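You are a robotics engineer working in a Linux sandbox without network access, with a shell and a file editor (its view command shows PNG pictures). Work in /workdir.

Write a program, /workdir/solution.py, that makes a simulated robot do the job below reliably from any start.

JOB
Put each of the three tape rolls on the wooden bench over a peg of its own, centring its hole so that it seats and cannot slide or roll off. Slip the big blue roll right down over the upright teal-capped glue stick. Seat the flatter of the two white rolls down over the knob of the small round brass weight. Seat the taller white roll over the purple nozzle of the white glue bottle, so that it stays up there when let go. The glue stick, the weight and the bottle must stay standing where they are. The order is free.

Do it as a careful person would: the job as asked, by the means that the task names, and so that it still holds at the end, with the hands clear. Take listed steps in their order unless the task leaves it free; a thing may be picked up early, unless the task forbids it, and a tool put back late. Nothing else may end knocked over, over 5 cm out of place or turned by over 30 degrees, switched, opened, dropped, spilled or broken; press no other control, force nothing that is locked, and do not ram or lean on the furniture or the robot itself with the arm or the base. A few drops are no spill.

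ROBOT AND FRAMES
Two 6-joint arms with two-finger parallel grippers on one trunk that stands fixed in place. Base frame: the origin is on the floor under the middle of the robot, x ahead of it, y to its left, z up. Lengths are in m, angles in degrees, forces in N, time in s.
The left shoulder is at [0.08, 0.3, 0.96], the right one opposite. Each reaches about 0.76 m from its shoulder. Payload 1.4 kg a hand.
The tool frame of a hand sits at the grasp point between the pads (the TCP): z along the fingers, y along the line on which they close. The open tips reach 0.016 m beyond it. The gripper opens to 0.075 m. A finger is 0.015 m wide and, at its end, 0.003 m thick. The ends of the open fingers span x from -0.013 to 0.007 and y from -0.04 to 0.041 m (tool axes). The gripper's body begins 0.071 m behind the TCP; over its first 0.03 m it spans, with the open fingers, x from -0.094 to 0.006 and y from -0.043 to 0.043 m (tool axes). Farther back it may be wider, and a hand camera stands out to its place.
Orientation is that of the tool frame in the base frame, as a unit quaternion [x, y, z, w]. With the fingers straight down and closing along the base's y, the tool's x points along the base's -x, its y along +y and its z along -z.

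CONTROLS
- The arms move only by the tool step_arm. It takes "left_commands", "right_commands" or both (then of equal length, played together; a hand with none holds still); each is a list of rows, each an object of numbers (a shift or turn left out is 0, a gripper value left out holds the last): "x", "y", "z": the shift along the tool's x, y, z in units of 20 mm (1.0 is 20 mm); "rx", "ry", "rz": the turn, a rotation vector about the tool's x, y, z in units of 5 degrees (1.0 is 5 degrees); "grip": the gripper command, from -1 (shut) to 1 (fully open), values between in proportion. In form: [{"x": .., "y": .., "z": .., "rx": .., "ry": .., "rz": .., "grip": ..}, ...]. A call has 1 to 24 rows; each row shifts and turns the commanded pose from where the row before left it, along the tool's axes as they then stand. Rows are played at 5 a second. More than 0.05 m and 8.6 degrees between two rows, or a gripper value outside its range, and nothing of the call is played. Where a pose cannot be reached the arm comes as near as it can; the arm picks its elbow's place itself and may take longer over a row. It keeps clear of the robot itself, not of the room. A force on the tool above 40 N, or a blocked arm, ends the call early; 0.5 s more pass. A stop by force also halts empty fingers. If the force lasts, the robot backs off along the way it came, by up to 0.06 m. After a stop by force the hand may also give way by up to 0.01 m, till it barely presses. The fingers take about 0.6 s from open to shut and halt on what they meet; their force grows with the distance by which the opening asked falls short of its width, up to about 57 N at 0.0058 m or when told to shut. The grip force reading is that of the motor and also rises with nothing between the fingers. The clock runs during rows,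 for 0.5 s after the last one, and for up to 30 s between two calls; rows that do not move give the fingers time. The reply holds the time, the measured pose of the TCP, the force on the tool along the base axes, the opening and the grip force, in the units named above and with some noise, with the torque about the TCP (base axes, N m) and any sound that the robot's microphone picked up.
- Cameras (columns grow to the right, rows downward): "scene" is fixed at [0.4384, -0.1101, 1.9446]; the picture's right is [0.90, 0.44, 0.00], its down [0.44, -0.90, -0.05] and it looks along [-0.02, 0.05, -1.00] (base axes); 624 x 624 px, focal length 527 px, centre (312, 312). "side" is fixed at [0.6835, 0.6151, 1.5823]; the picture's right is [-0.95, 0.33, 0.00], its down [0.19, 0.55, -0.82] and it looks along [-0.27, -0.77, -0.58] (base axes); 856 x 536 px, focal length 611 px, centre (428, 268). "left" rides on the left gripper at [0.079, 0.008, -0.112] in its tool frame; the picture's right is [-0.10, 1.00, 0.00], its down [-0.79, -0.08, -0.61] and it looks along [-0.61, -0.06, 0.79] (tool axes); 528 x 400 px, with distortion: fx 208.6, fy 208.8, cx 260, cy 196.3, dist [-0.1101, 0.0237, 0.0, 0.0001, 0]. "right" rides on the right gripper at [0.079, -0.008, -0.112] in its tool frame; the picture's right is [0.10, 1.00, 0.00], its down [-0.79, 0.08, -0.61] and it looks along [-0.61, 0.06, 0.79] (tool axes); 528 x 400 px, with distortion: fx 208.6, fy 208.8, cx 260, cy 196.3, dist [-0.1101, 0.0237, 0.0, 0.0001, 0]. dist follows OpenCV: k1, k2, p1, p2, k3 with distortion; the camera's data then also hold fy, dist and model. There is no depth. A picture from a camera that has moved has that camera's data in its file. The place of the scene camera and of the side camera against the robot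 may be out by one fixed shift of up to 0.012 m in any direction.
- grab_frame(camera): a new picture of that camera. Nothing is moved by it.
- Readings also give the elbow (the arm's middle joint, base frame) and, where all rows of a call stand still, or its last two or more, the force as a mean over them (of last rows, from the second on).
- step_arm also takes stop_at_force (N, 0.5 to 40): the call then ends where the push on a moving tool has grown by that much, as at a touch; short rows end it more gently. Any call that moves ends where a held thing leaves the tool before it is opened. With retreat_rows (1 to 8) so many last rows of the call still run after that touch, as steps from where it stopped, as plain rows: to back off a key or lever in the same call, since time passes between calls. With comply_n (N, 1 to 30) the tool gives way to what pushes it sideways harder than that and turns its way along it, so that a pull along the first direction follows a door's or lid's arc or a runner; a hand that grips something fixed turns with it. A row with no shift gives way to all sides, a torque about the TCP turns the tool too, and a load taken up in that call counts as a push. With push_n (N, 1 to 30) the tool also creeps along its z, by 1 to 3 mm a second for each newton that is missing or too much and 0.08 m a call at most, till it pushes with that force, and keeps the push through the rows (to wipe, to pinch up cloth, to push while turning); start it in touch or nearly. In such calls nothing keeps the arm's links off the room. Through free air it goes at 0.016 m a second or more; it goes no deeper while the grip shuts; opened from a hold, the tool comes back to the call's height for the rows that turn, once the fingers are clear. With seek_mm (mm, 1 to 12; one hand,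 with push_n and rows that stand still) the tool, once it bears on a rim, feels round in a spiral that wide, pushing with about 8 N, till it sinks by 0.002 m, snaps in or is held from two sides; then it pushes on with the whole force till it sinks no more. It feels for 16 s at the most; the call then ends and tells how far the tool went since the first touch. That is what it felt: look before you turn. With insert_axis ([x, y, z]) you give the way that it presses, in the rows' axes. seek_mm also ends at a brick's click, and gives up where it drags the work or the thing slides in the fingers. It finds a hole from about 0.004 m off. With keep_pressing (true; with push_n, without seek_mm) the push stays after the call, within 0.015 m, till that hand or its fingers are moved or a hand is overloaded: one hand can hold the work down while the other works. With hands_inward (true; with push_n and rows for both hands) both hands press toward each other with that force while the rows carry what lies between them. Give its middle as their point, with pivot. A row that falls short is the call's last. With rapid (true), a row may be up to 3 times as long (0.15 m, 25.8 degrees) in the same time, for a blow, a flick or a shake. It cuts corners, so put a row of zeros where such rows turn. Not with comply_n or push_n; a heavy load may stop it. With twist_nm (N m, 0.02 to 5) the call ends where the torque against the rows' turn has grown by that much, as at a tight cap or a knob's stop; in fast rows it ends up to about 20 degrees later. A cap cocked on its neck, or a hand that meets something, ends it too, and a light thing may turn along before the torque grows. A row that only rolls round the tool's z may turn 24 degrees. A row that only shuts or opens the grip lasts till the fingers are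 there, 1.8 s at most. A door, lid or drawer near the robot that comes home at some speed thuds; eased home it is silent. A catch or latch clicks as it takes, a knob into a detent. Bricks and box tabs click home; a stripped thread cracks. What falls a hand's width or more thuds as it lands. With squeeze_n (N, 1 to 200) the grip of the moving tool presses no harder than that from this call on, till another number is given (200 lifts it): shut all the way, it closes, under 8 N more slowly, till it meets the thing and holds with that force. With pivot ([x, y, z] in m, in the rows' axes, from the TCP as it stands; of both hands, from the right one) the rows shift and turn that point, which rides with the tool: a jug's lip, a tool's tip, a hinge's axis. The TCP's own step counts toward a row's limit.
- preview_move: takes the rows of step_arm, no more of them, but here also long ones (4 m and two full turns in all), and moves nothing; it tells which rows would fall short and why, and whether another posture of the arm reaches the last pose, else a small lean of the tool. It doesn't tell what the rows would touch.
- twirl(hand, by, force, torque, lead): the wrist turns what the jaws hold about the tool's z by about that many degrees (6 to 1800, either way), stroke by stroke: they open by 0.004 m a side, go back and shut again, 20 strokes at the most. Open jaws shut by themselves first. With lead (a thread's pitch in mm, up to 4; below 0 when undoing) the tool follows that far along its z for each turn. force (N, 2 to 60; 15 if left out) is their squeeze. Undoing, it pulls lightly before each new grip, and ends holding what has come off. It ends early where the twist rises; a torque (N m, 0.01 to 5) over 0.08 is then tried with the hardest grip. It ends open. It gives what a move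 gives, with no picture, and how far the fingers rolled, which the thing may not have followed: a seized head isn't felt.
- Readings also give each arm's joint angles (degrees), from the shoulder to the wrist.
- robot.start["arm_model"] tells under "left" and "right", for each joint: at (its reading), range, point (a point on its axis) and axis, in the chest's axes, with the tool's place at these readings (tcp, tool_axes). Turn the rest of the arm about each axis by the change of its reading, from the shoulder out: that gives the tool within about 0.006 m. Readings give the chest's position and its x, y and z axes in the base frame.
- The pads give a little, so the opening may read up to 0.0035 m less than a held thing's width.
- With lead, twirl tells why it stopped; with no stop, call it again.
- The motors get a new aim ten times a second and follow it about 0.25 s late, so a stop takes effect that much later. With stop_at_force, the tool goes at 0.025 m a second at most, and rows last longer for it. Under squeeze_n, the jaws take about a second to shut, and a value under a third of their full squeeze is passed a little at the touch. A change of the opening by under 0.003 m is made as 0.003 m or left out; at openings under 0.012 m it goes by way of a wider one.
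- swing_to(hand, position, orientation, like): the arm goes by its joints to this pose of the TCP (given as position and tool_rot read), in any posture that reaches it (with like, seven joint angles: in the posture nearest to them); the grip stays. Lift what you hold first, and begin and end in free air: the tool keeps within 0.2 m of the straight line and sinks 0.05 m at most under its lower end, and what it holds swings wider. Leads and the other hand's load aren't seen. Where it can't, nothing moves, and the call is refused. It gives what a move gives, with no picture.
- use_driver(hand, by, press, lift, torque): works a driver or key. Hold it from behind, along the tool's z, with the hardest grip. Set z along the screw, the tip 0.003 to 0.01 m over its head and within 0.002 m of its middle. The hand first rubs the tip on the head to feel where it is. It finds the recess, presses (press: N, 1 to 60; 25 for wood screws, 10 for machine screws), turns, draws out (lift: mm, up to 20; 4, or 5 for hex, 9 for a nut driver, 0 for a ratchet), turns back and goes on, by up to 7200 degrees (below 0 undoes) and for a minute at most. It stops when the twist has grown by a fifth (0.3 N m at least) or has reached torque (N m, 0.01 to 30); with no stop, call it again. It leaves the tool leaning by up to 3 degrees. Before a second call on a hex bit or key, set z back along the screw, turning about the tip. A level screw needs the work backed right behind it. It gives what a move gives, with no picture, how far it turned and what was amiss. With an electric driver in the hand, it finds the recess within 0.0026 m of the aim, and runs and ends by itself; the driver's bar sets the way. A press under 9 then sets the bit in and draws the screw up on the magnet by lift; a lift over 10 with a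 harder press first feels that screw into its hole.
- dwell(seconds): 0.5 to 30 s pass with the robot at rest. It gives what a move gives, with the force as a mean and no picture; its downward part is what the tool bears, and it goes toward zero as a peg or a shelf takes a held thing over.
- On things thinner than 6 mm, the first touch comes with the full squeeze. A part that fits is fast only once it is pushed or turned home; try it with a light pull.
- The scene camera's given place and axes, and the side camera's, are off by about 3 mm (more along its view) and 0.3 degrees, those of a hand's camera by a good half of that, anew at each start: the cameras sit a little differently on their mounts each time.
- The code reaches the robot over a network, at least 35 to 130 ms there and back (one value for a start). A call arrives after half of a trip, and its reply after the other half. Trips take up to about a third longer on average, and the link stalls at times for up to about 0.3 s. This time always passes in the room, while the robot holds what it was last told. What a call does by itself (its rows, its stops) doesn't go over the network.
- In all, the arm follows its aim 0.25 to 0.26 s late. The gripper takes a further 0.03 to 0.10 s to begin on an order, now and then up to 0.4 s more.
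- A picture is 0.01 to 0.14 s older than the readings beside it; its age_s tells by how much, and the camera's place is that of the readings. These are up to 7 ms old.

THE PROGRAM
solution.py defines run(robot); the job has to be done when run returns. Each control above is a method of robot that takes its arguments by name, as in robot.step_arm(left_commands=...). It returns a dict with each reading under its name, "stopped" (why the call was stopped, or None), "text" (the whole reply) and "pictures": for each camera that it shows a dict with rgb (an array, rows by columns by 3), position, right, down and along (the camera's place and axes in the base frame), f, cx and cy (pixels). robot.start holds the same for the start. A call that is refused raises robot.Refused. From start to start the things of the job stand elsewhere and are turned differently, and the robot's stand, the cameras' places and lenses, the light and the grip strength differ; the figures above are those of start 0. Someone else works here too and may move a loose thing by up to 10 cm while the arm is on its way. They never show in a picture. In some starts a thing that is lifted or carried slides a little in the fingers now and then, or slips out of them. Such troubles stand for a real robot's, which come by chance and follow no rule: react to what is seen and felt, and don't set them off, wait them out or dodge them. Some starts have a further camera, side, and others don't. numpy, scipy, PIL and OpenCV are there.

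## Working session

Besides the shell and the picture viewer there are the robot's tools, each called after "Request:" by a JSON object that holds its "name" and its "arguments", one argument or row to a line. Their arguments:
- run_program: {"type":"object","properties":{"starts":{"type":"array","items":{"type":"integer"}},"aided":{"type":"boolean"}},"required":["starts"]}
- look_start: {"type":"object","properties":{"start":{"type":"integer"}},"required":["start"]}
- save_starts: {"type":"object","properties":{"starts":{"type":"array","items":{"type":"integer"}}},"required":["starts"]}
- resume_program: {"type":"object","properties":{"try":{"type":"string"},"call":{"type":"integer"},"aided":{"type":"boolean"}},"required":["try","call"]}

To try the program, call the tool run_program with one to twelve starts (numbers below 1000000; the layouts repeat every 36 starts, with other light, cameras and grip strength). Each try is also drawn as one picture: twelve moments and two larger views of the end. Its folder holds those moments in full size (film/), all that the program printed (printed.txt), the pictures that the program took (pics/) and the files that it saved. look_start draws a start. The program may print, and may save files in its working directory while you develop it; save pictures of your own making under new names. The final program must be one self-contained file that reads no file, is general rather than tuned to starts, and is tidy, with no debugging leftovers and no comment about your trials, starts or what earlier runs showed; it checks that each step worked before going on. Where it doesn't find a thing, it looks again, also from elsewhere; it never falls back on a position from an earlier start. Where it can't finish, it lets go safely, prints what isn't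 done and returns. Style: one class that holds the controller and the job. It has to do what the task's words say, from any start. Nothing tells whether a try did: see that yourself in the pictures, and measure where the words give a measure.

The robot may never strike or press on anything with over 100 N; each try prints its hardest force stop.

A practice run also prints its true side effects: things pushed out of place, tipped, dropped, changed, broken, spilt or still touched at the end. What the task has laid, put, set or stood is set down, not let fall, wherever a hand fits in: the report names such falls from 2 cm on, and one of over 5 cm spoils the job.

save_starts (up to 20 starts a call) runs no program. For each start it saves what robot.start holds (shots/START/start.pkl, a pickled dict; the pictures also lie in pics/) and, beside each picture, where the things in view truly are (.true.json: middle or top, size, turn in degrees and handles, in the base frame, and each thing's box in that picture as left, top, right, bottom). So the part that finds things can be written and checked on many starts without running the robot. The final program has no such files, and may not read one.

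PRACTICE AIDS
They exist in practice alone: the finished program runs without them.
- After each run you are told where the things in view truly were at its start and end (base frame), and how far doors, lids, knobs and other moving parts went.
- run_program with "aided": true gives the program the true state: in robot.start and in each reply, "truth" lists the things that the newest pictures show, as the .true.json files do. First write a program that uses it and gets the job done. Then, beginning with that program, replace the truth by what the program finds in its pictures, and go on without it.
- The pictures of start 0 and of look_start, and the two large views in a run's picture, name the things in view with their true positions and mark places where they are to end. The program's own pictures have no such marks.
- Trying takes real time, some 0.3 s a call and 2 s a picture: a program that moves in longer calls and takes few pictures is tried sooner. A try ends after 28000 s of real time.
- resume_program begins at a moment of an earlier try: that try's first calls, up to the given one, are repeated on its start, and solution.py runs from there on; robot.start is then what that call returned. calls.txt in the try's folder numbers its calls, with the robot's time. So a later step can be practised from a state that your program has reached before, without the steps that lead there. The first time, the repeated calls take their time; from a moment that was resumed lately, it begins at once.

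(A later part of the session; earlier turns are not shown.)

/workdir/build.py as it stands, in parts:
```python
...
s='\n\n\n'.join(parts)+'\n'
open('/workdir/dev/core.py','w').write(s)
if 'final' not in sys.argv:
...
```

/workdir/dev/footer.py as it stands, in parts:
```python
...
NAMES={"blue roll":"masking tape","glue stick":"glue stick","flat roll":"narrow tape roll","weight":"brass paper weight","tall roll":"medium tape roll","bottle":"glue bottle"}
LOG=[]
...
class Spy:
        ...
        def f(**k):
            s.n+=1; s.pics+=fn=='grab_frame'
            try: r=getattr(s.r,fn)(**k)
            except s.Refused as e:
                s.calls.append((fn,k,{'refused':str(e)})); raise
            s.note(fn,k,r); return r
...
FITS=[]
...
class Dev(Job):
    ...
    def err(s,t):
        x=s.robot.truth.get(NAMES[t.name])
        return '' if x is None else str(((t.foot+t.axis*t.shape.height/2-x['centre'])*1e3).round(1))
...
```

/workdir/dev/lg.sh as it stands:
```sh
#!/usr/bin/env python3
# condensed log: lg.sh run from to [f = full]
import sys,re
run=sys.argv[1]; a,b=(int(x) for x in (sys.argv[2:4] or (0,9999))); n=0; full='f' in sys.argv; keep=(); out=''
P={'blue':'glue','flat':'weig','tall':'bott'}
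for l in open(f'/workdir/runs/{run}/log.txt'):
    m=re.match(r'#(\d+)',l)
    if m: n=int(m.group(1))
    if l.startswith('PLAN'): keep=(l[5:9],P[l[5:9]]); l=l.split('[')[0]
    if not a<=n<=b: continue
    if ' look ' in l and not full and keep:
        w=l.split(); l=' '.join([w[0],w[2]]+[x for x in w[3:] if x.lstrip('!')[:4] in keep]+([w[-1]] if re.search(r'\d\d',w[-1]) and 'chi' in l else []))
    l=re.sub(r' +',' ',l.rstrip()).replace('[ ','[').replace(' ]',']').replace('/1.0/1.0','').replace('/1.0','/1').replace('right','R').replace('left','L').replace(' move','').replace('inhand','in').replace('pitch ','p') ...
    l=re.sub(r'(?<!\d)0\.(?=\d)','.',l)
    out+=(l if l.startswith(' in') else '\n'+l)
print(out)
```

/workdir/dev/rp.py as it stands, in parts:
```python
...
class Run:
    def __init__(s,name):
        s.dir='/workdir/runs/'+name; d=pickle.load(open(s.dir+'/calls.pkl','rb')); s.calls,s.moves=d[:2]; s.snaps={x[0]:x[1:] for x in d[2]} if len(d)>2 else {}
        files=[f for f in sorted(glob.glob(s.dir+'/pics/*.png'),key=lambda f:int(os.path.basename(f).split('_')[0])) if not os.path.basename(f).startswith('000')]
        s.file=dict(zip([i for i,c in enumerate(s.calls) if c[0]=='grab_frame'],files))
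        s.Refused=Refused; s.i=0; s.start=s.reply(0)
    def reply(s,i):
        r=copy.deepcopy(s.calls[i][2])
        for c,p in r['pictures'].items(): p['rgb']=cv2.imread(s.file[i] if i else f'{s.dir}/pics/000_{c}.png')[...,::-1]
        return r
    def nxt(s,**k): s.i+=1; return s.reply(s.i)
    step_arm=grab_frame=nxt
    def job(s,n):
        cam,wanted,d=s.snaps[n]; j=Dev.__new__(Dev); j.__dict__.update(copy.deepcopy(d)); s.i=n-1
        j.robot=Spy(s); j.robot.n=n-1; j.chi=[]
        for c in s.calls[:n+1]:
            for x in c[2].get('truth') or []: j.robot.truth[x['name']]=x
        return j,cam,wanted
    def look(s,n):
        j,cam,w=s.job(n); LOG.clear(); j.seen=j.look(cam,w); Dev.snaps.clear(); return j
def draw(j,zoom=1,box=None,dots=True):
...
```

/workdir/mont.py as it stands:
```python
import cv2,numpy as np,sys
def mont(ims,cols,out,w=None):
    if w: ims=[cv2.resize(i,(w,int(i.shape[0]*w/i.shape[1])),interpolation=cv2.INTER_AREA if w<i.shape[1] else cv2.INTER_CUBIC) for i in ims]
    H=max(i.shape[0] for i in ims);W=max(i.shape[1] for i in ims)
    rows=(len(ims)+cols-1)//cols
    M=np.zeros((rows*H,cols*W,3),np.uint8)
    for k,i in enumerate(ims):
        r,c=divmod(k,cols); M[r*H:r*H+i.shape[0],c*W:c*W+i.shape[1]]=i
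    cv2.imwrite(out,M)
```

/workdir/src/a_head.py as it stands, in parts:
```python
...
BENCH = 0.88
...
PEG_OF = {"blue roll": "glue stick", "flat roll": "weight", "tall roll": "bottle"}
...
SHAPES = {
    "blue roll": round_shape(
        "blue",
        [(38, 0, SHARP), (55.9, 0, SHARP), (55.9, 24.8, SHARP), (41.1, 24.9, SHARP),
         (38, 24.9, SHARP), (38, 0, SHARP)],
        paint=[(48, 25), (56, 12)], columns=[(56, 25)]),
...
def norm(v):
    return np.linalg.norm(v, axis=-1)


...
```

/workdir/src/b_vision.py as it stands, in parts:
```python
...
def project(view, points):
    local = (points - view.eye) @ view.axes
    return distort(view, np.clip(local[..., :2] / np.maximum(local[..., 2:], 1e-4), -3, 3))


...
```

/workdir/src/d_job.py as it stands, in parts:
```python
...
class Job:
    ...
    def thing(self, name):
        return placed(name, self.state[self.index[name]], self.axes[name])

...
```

```bash
cd /workdir; cat > dev/rel.py <<'E'
import sys; sys.path+=['/workdir/dev']
from rp import *
for name in sys.argv[2:]:
    r=Run(name); T={}; o=[]; prev=None; roll=sys.argv[1]+' roll'
    for n,(fn,k,c) in enumerate(r.calls):
        t={x['name']:x for x in c.get('truth') or []}
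        if fn=='step_arm' and NAMES[roll] in t and NAMES[PEG_OF[roll]] in t:
            a,b=t[NAMES[roll]],t[NAMES[PEG_OF[roll]]]; d=(np.array(a['centre'])-b['centre'])*1e3; z=(a['centre'][2]-BENCH-SHAPES[roll].height/2)*1e3
            if norm(d[:2])<8 and z<SHAPES[PEG_OF[roll]].height*1e3+6:
                o.append('%d:%.0f,%.0f,%.0f%s'%(n,d[0],d[1],z,'' if prev is None or prev==b['centre'] else '*')); prev=b['centre']
    print(name,' '.join(o).replace('-0','0'))
E
python3 dev/rel.py flat 008_start4 008_start1 008_start2 008_start3 007_start0; dev/lg.sh 008_start1 104 112;  dev/lg.sh 008_start1 186 200; dev/lg.sh 008_start1 236 243
```

```text
008_start4 23:0,1,48 33:2,-1,45 35:3,-2,45 37:2,-1,45 39:2,-1,45 45:1,-1,44 47:1,0,44 49:1,0,44 51:5,-1,47 53:5,-1,45 55:5,-1,45 57:5,-1,45 59:4,-1,45 61:3,-1,45 63:3,-1,45 72:-4,1,45 74:1,-1,47 76:4,-2,46 78:6,3,46 80:6,3,45 82:2,2,45 84:3,1,46 86:6,-1,45 88:6,-1,45 90:5,0,45 92:5,0,45 94:5,0,45 100:4,4,45 102:2,-1,48 104:3,-2,48 106:4,-2,45 108:3,-1,45 110:5,-1,45 112:5,-1,45 114:3,0,45 116:3,0,45 123:-4,2,45 125:0,1,46 127:3,-1,45 129:3,0,45 131:4,0,45 133:4,0,45 160:-2,1,45 164:-2,1,45 166:0,1,49 170:1,1,46 172:4,1,46 176:6,0,46 178:2,2,46 180:0,3,46 182:-2,2,45 184:-5,1,47 186:-4,1,45 188:-3,0,46 190:-1,0,44 197:0,0,42 201:7,1,45 203:7,1,45 205:7,1,45 214:0,2,45 216:2,1,49 218:5,-1,45 220:-1,1,45 222:0,0,35 224:0,0,40 226:0,0,32 228:0,0,26 230:0,0,26 232:0,0,27 234:0,0,26 236:0,0,26 238:0,0,25 240:3,1,22* 242:3,0,22* 244:4,1,22* 246:3,0,22* 253:4,3,46* 255:5,0,49 257:3,0,46 259:2,-1,46 261:3,-1,46 263:4,-2,46 265:4,-2,46 272:-3,0,45 274:-3,2,45 276:1,1,47 278:2,0,45 280:2,0,45 282:2,1,45 284:0,1,45 286:0,1,45 313:-1,1,47 317:0,1,45 319:7,-1,45 321:0,1,45 323:-1,2,48 325:3,0,45 327:-2,2,45 331:-2,2,45 333:-1,2,45 335:3,0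,45 337:-1,1,45 339:0,1,46 341:0,1,36 343:0,1,36 345:0,0,29* 347:0,0,29 349:0,0,28 351:1,-1,27 353:1,-1,21 355:1,-2,21 356:1,-2,21 358:1,-2,21 361:1,-2,21 362:1,-2,21 364:1,-2,21 366:1,-2,21 368:1,-2,21 369:1,-2,21 370:1,-2,21 371:1,-2,21 372:1,-2,21 373:1,-2,21 376:1,-2,21 378:1,-2,21 380:1,-2,21 382:1,-2,21 384:1,-2,21 386:1,-2,21 387:1,-2,21 389:1,-2,21 392:1,-2,21 393:1,-2,21 395:1,-2,21 397:1,-2,21 399:1,-2,21 400:1,-2,21 401:1,-2,21 404:1,-2,21 406:1,-2,21 408:1,-2,21 410:1,-2,21 412:1,-2,21 414:1,-2,21 415:1,-2,21 417:1,-2,21
008_start1 25:1,0,45 27:1,-1,45 29:2,0,45 31:7,3,45 33:5,2,45 35:1,1,45 37:5,3,45 44:2,2,45 46:3,2,45 50:5,3,45 52:3,2,45 54:7,3,45 61:0,0,43 63:0,0,41 65:0,0,38 67:0,0,36 69:0,0,36 71:0,0,27 73:0,0,28 75:0,0,28 77:0,0,28 79:0,0,28 81:0,0,28 83:2,1,23* 85:2,1,22 87:1,1,21 88:1,1,21 90:1,1,21 93:1,1,21 94:1,1,21 96:1,1,21 98:1,1,21 100:1,1,21 101:1,1,21 102:1,1,21 103:1,1,21 106:1,1,21 108:1,1,21 110:1,1,21 112:1,1,21 114:1,1,21 116:1,1,21 118:1,1,21 120:1,1,21 122:1,1,21 124:1,1,21 125:1,1,21 126:1,1,21 128:1,1,21 130:1,1,21 131:1,1,21 132:1,1,21 133:1,1,21 136:1,1,21 137:1,1,21 139:1,1,21 141:1,1,21 143:1,1,21 144:1,1,21 145:1,1,21 146:1,1,21 149:1,1,21 151:1,1,21 153:1,1,21 155:1,1,21 157:1,1,21 159:1,1,21 161:1,1,21 163:1,1,21 165:1,1,21 167:1,1,21 169:1,1,21 171:1,1,21 173:1,1,21 175:1,1,21 177:1,1,21 179:1,1,21 181:1,1,21 182:1,1,21 184:1,1,21 187:1,1,21 188:1,1,21 190:1,1,21 192:1,1,21 194:1,1,21 195:1,1,21 196:1,1,21 201:1,1,21 203:1,1,21 205:1,1,21 206:1,1,21 207:1,1,21 208:1,1,21 211:1,1,21 212:1,1,21 214:1,1,21 216:1,1,21 218:1,1,21 219:1,1,21 220:1,1,21 221:1,1,21 222:1,1,21 223:1,1,21 226:1,1,21 229:1,1,21 230:1,1,21 232:1,1,21 234:1,1,21 235:1,1,21 236:1,1,21 237:1,1,21 240:1,1,21 241:1,1,21 243:1,1,21 244:1,1,21 247:1,1,21 248:1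,1,21 250:1,1,21 251:1,1,21 254:1,1,21 255:1,1,21 257:1,1,21 258:1,1,21
008_start2 53:1,1,47 55:1,2,45 57:1,2,45 59:0,1,45 61:0,1,45 63:0,1,45 65:-1,0,45 67:0,0,35 69:0,0,27 71:-2,-1,23 73:-2,-1,21 74:-2,-1,21 76:-2,-1,21 79:-2,-1,21 80:-2,-1,21 82:-2,-1,21 84:-2,-1,21 86:-2,-1,21 87:-2,-1,21 88:-2,-1,21 91:-2,-1,21 93:-2,-1,21 95:-2,-1,21 97:-2,-1,21 99:-2,-1,21 101:-2,-1,21 103:-2,-1,21 105:-2,-1,21 107:-2,-1,21 108:-2,-1,21 110:-2,-1,21
008_start3 24:0,3,46 26:1,1,48 28:4,1,46 30:3,1,46 32:0,0,46 34:0,0,38 36:0,0,38 38:0,0,31 40:-1,0,23 42:1,0,22 44:1,0,21 45:1,0,21 47:1,0,21 48:1,0,21 51:1,0,21 52:1,0,21 53:1,0,21 55:1,0,21 57:1,0,21 59:1,0,21 60:1,0,21 61:1,0,21 64:1,0,21 66:1,0,21 68:1,0,21 70:1,0,21 72:1,0,21 74:1,0,21 76:1,0,21 78:1,0,21 79:1,0,21 81:1,0,21 82:1,0,21 85:1,0,21 86:1,0,21 88:1,0,21 90:1,0,21 92:1,0,21 93:1,0,21 94:1,0,21 95:1,0,21 96:1,0,21 97:1,0,21 100:1,0,21 102:1,0,21 104:1,0,21 106:1,0,21 108:1,0,21 110:1,0,21 112:1,0,21 113:1,0,21 115:1,0,21
007_start0 70:-2,0,47 72:0,0,42 74:0,0,40 76:0,0,34 78:0,0,34 80:0,0,29 82:-1,0,23 84:-2,-1,21 85:-2,-1,21 87:-2,-1,21 90:-2,-1,21 91:-2,-1,21 92:-2,-1,21 94:-2,-1,21 96:-2,-1,21 98:-2,-1,21 99:-2,-1,21 100:-2,-1,21 101:-2,-1,21 102:-2,-1,21 105:-2,-1,21 107:-2,-1,21 109:-2,-1,21 111:-2,-1,21 113:-2,-1,21 115:-2,-1,21 117:-2,-1,21 119:-2,-1,21 120:-2,-1,21 122:-2,-1,21 123:-2,-1,21 126:-2,-1,21 127:-2,-1,21 129:-2,-1,21 131:-2,-1,21 133:-2,-1,21 134:-2,-1,21 135:-2,-1,21 138:-2,-1,21 140:-2,-1,21 142:-2,-1,21 144:-2,-1,21 146:-2,-1,21 148:-2,-1,21 150:-2,-1,21 152:-2,-1,21 154:-2,-1,21 156:-2,-1,21 158:-2,-1,21 159:-2,-1,21 161:-2,-1,21

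#104 L blue:.75/1/.8 in [10.8 -46.8 14.4] p48.4 s.1 t1.9 rel [79.2 108.6 27.3] err [-1.7 .2 -.1] [-1.4 -1.4 .5]
STEP seat
#105 scene glue:.88 0,1,13,5
#106 L 15 [-26.9 -124.2 97.2] off [-.5 1.3 .9]
#107 L glue:.90/.9/1 !blue:.20/.8/.7 in [10.8 -46.8 14.4] p48.4 s.1 t2.8 rel [.3 9.2 124.1] err [-2.6 -.9 -.4] [-1.3 -1.4 .5]
#108 L 1 [0. 0. .7] off [.5 -.5 -.3]
#109 scene glue:.90/1/.8 0,1,19,13
#110 L 3 [.9 -3.2 -0.] off [-.2 .4 -3.9]
#111 L glue:.85/.9/1 !blue:.20/.8/.7 in [10.8 -46.8 14.4] p48.4 s.1 t3.1 rel [-.9 6.8 120.3] err [-1.7 -.3 -.2] [-1.2 -1.4 .5]
#112 L 1 [0. 0. 4.5] off [-1.4 -.4 -6.1]

#186 sblue:.86/1/.9 glue:.93
PLAN tall roll R cost 11.1 p51 heading 13 .1s
STEP pick
#187 grip R {'grip': .8666666666666669} .0701
#188 R 15 [219.9 48.7 -113.5] off [.6 -1.4 -5.4]
#189 R tall:.84 bott:.90 1,5,11,3,1,0,1
#190 R 5 [-1.3 2.1 -34.7] off [-.8 -1.1 -2.5]
#191 R tall:.89 bott:.78 1,8,13,1,1,0,1
#192 R 4 [.2 1.3 -24.3] off [.1 0. -1.8]
#193 R tall:.75/.9/1 !bott:.48/.8/.8
#194 R 1 [-.4 0. -5.8] off [-.9 .3 -.3]
#195 grip R {'grip': -1.0} .0479
#196 R 5 [0. 0. 35.] off [1.8 -.2 6.]
#197 R bott:.82 tall:.73/.9/.8 in [8.2 -1.1 19.6] p50.3 s.6 t1.0 rel [-174.2 -34.4 40.3] err [.5 -1.3 -.1] [-1.1 -1.9 .9]
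STEP seat
#198 scene bott:.95 2,13,20,2
FAILED seat
STEP lift
FAILED lift
STEP put_back

#236 R 8 [0. 0. 60.] off [-15.9 -.4 18.9]
STEP park
#237 R 14 [-202.3 -100.4 62.7] off [-25.3 -2.4 13.9]
#238 scene tall:1.00 bott:.95 10,2,11,20,2
#239 s!tall:.41/.6/1 bott:.95 1,4,3,0,13
PLAN tall roll R cost 3.1 p60 heading 13 .1s
STEP pick
#240 grip R {'grip': .8666666666666669} .0696
#241 R 16 [260.9 33.1 -89.] off [-5.3 9.2 37.5]
#242 R !tall:.33/.6/1 bott:1.00/.9/1
FAILED pick
STEP lift
#243 R 6 [0. 0. 40.] off [-19.9 3.3 24.1]
STEP park
```

```bash
cd /workdir; sed -i "s/if norm(d\[:2\])<8 and z</if r.snaps.get(n+1,(0,0,{}))[2].get('load') and r.snaps[n+1][2]['load'].name==roll and norm(d[:2])<8 and z</" dev/rel.py; cat > /tmp/x.py <<'E'
import sys; sys.path+=['/workdir/dev']
from rp import *
r=Run('008_start1'); ims=[]
for n in (107,191,198):
    j=r.look(n); print(LOG[0]); print([(g.name[:4],round(f.support,2),j.err(f)) for g,f in FITS if f])
    ims.append(draw(j,2,(140,60,260,260)) if n!=198 else draw(j,2,tuple(np.int32(project(j.view,j.thing('weight').foot))-130)+(260,260)))
mont(ims,3,'v/a.png')
E
python3 /tmp/x.py
```

```text
#107 look left glue:.90/.9/1.0 flat:.84/.9/.8 weig:.96/1.0/.7 tall:.97/.7/1.0 !blue:.20/.8/.7 chi 2,2,1,0,3
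[('glue', np.float32(0.9), '[-1.8 -3.2  0.7]'), ('flat', np.float32(0.84), '[-0.5 -4.3 -1.3]'), ('weig', np.float32(0.96), '[-1.7 -1.7 -0.2]'), ('tall', np.float32(0.97), '[-3.   3.1  2.2]'), ('blue', np.float32(0.44), '[-2.9 -1.   3.4]'), ('blue', np.float32(0.43), '[-3.  -0.9  3.4]'), ('blue', np.float32(0.28), '[ -5.7   0.4 -12.5]'), ('blue', np.float32(0.29), '[ 0.2 -2.5  4.8]'), ('blue', np.float32(0.15), '[ -0.2  -2.  -16.6]'), ('blue', np.float32(0.2), '[ 5.4 -5.2 10.8]')]
#191 look right tall:.89/1.0/1.0 flat:.90/.8/.9 weig:.93/.5/.7 bott:.78/1.0/1.0 glue:.92/.8/.7 blue:.80/1.0/.9 chi 1,8,13,1,1,0,1
[('tall', np.float32(0.89), '[-3.8 -2.5  0.9]'), ('flat', np.float32(0.9), '[ 2.7  0.  -1.1]'), ('weig', np.float32(0.93), '[ 0.1 -1.  -0.7]'), ('bott', np.float32(0.78), '[-1.5 -1.9  1.2]'), ('glue', np.float32(0.92), '[-1.8 -3.3  0.7]'), ('blue', np.float32(0.8), '[0.3 0.1 0.1]')]
#198 look scene flat:.89/1.0/1.0 !weig:.56/.0/.3 bott:.95/1.0/1.0 glue:.80/1.0/1.0 blue:.89/1.0/1.0 chi 2,13,20,2
[('flat', np.float32(0.89), '[-0.3 -1.5  0.2]'), ('weig', np.float32(0.56), '[ 1.4 -1.7 -0.2]'), ('bott', np.float32(0.95), '[-1.8 -1.6  0.8]'), ('glue', np.float32(0.8), '[-1.4 -0.5  0.1]'), ('blue', np.float32(0.89), '[-0.1 -1.3  3.3]')]
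```

View /workdir/v/a.png

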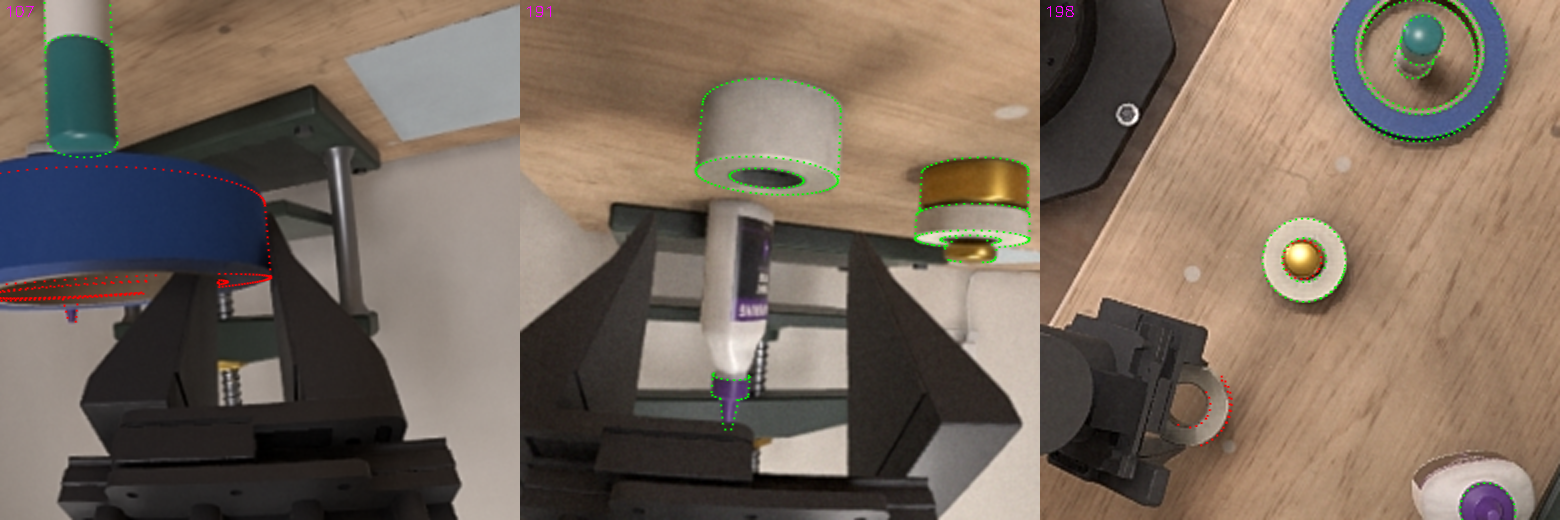

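```bash
cd /workdir && ls && wc -l src/*.py dev/footer.py && cat src/a_head.py
```

```text
build.py
dev
mont.py
pics
reach.py
runs
shots
solution.py
src
start0
tab.py
v
  210 src/a_head.py
  307 src/b_vision.py
  126 src/c_arm.py
  614 src/d_job.py
   76 dev/footer.py
 1333 total
"""Puts three tape rolls over their pegs: a glue stick, a brass weight and a glue bottle.

Rolls and pegs are round, so each is found by fitting the outline of its profile to a picture.
One Kalman filter holds their places together with the errors of the arms and the cameras.
A roll is gripped with the hand pitched forward as far as the reach to its peg asks, and is
lowered in short steps while the hand's camera watches both the roll and the peg.
"""
from functools import lru_cache, partial
from itertools import permutations, product
from types import SimpleNamespace as Record

import cv2
import numpy as np
from scipy.spatial.transform import Rotation

MM = 0.001
DEG = np.pi / 180
AHEAD, LEFT, UP = np.eye(3)
BENCH = 0.88
ARMS = ("left", "right")
PEG_OF = {"blue roll": "glue stick", "flat roll": "weight", "tall roll": "bottle"}
THINGS = ("blue roll", "weight", "glue stick", "bottle", "tall roll", "flat roll")

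SHARP, SMOOTH, FAINT = 1, 0, -1


def in_metres(**lengths):
    return Record(**{name: length * MM for name, length in lengths.items()})


def round_shape(colour, profile, paint, columns, body=None):
    """A solid of revolution, given in mm as (radius, height) pairs.

    profile: its section, with how each corner shows. paint: circles that bear its colour.
    columns: cylinders that enclose it. body: section of a part that only hides other things.
    """
    profile = np.array(profile, float) * [MM, MM, 1]
    solids = [profile] + ([np.array(body) * MM] if body else [])
    return Record(colour=colour, profile=profile, solids=solids, paint=np.array(paint) * MM,
                  columns=np.array(columns) * MM, radius=profile[:, 0].max(),
                  height=profile[:, 1].max())


SHAPES = {
    "blue roll": round_shape(
        "blue",
        [(38, 0, SHARP), (55.9, 0, SHARP), (55.9, 24.8, SHARP), (41.1, 24.9, SHARP),
         (38, 24.9, SHARP), (38, 0, SHARP)],
        paint=[(48, 25), (56, 12)], columns=[(56, 25)]),
    "flat roll": round_shape(
        "white",
        [(12.5, 0, FAINT), (25.9, 0, SHARP), (26, 11.7, SHARP), (13.8, 11.8, SHARP),
         (12.5, 11.8, FAINT), (12.5, 0, FAINT)],
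        paint=[(20, 12), (26, 6)], columns=[(26, 12.5)]),
    "tall roll": round_shape(
        "white",
        [(12.4, 0, FAINT), (24.4, 0, SHARP), (24.7, 24.3, SHARP), (13, 24.4, SHARP),
         (12.4, 24.4, FAINT), (12.4, 0, FAINT)],
        paint=[(19, 24.6), (25, 7), (25, 18)], columns=[(25, 25)]),
    "weight": round_shape(
        "brass",
        [(0, 0, SMOOTH), (24.4, 0, SMOOTH), (24.4, 1.6, SMOOTH), (24.6, 17.8, SMOOTH),
         (23.8, 18.9, SMOOTH), (6.4, 22.4, SMOOTH), (6, 31.9, SMOOTH), (11.5, 36.9, SMOOTH),
         (11.9, 40.2, SMOOTH), (11.2, 42.2, SMOOTH), (10, 43.1, SMOOTH), (0, 44, SMOOTH)],
        paint=[(17, 20.5), (24.6, 10), (5, 43.7)], columns=[(25, 21), (12, 44)]),
    "glue stick": round_shape(
        "teal",
        [(0, 0, SMOOTH), (12, 0, SMOOTH), (12.6, 11.8, SMOOTH), (12.1, 14.2, SMOOTH),
         (12.2, 59.1, SHARP), (12.4, 94.1, SMOOTH), (10.7, 96, SMOOTH), (9.2, 96.6, SMOOTH),
         (0, 96.8, SMOOTH)],
        paint=[(7, 97), (12.4, 68), (12.5, 85)], columns=[(12.5, 97)]),
    "bottle": round_shape(
        "purple",
        [(0, 133, SMOOTH), (14.4, 132.9, SHARP), (14.3, 147.7, SMOOTH), (7.3, 150.4, SMOOTH),
         (3.3, 174.5, SMOOTH), (0, 175, SMOOTH)],
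        paint=[(9, 150), (14.5, 140), (5.6, 162)],
        columns=[(33, 110), (24, 125), (15, 150), (7, 175)],
        body=[(0, 0), (32, 0), (32, 103), (13, 128), (13, 132), (0, 132)]),
}

# The screw press as boxes about its middle: half depth, half width, height.
PRESS = np.array([(112, 175, 24), (103, 140, 100), (28, 172, 245), (20, 152, 360)]) * MM

# A finger in the tool frame: z, its two edges along x, and its thickness there.
FINGER = np.array([(16, -4, 6, 3), (6, -12, 7, 5), (-6, -21, 8, 7), (-20, -32, 9, 11),
                   (-38, -48, 10, 17), (-54, -95, 11, 22), (-66, -95, 12, 22)]) * MM
FULL_OPENING = 0.075
PAD = np.array([1, 0, 10]) * MM
SQUEEZE = 25

# How each roll is handled, in mm. width: what the fingers close on; beside, beyond: where the
# pads are from its axis; tip: height of the fingertips over its underside; approach, release:
# the openings; seat: its height on the peg; ledge: radius it rests on; play: room round the peg.
HANDLING = {
    "blue roll": in_metres(width=19, beside=47, beyond=6, tip=5, approach=42, release=27,
                           seat=0, ledge=56, play=25),
    "flat roll": in_metres(width=51, beside=0, beyond=0, tip=2, approach=70, release=66,
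                           seat=21, ledge=13, play=1),
    "tall roll": in_metres(width=48, beside=0, beyond=0, tip=5, approach=70, release=66,
                           seat=150, ledge=14, play=5),
}

SHOULDER = {"left": np.array([0.06, 0.3, 0.96]), "right": np.array([0.06, -0.3, 0.96])}
JOINT_AXES = (UP, LEFT, LEFT, LEFT, AHEAD, UP)
LINKS = np.array([(20, 0, 0), (0, 0, 264), (0, 0, 252.24), (0, 0, 74), (0, 0, 0),
                  (44, 0, 166.3)]) * MM
JOINT_LIMITS = np.array([(-140, 140), (-86, 116), (9, 159), (-72, 99), (-86, 86),
                         (-116, 116)]) * DEG
JOINT_SLACK = np.array([0.28, 0.8, 0.6, 0.6, 0.3, 0.3]) * DEG

# What the filter estimates, with the standard deviations that it starts from.
CAMERA_ERRORS = {"shift": [8 * MM] * 3, "turn": [0.3 * DEG] * 3}
ARM_ERRORS = {"shift": [1.5 * MM] * 3, "turn": [0.25 * DEG] * 3, "base": [10 * MM] * 3,
              "joints": np.array([0.7, 0.9, 0.9, 3.5, 2.5, 2.5]) * DEG,
              "sag": np.array([0, 2, 2, 4, 0, 0]) * DEG,
              "wobble": np.array([0.1, 0.1, 0.2, 0.2, 0.15, 0.15]) * DEG, "drift": [0.5 * MM] * 3}


# ---------------------------------------------------------------- geometry

def norm(v):
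    return np.linalg.norm(v, axis=-1)


def unit(v):
    return v / np.maximum(norm(v), 1e-12)[..., None]


def turn(vector):
    matrices = Rotation.from_rotvec(np.reshape(vector, (-1, 3))).as_matrix()
    return matrices.reshape(*np.shape(vector), 3)


def turn_about(axis, angles):
    return turn(np.multiply.outer(angles, axis))


def turn_of(matrix):
    return Rotation.from_matrix(matrix).as_rotvec()


def tilt_to(axis):
    """The shortest rotation that takes the vertical to this axis."""
    return turn(unit(np.cross(UP, axis)) * tilt_of(axis))


def tilt_of(axis):
    return np.arccos(np.clip(axis[2], -1, 1))


def pose(position=(0, 0, 0), rotation=np.eye(3)):
    shape = np.broadcast_shapes(np.shape(position)[:-1], np.shape(rotation)[:-2])
    frames = np.tile(np.eye(4), (*shape, 1, 1))
    frames[..., :3, :3], frames[..., :3, 3] = rotation, position
    return frames


def swivel(axis, angles):
    return pose(rotation=turn_about(axis, angles))


def transform(frames, points):
    return points @ np.swapaxes(frames[..., :3, :3], -1, -2) + frames[..., None, :3, 3]


def straight_path(start, end, stride):
    """Poses from start to end, at most a stride apart and closer together near the ends."""
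    shift, twist = (end - start)[:3, 3], turn_of(end[:3, :3] @ start[:3, :3].T)
    count = int(1.5 * max(norm(shift) / stride, norm(twist) / (5 * DEG))) + 1
    share = np.arange(1, count + 1)[:, None] / count
    share = share * share * (3 - 2 * share)
    return pose(start[:3, 3] + share * shift, turn(share * twist) @ start[:3, :3])


def circle(radius, height, count):
    a = np.linspace(0, 2 * np.pi, count, endpoint=False)
    return np.stack([radius * np.cos(a), radius * np.sin(a), np.full(count, height)], 1)


def grid(*axes):
    return np.stack(np.meshgrid(*axes, indexing="ij"), -1).reshape(-1, len(axes))


def placed(name, foot, axis=UP):
    """A thing at a pose: the middle of its underside and the direction of its axis."""
    return Record(name=name, shape=SHAPES[name], foot=np.array(foot, float), axis=np.array(axis))


def hides(thing, eye, points):
    """Which of the points the thing hides from the eye."""
    frame = tilt_to(thing.axis)
    start = (points - thing.foot) @ frame
    ray = unit(eye - points) @ frame
    hit = np.zeros(len(points), bool)
    for solid in thing.shape.solids:
        r0, z0 = solid[:-1, 0], solid[:-1, 1]
        dr, dz = np.diff(solid[:, 0]), np.diff(solid[:, 1])
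        dz = np.where(np.abs(dz) < 1e-5, 1e-5, dz)
        radius, slope = r0 + dr / dz * (start[:, 2:] - z0), dr / dz * ray[:, 2:]
        a = (ray[:, :2] ** 2).sum(1)[:, None] - slope ** 2
        b = (ray[:, :2] * start[:, :2]).sum(1)[:, None] - radius * slope
        root = b * b - a * ((start[:, :2] ** 2).sum(1)[:, None] - radius ** 2)
        for sign in (-1, 1):
            t = (sign * np.sqrt(np.maximum(root, 0)) - b) / np.where(a == 0, 1e-12, a)
            share = (start[:, 2:] + t * ray[:, 2:] - z0) / dz
            hit |= ((root > 0) & (t > 0.6 * MM) & (t < norm(eye - points)[:, None])
                    & (share >= 0) & (share <= 1)).any(1)
    return hit
```

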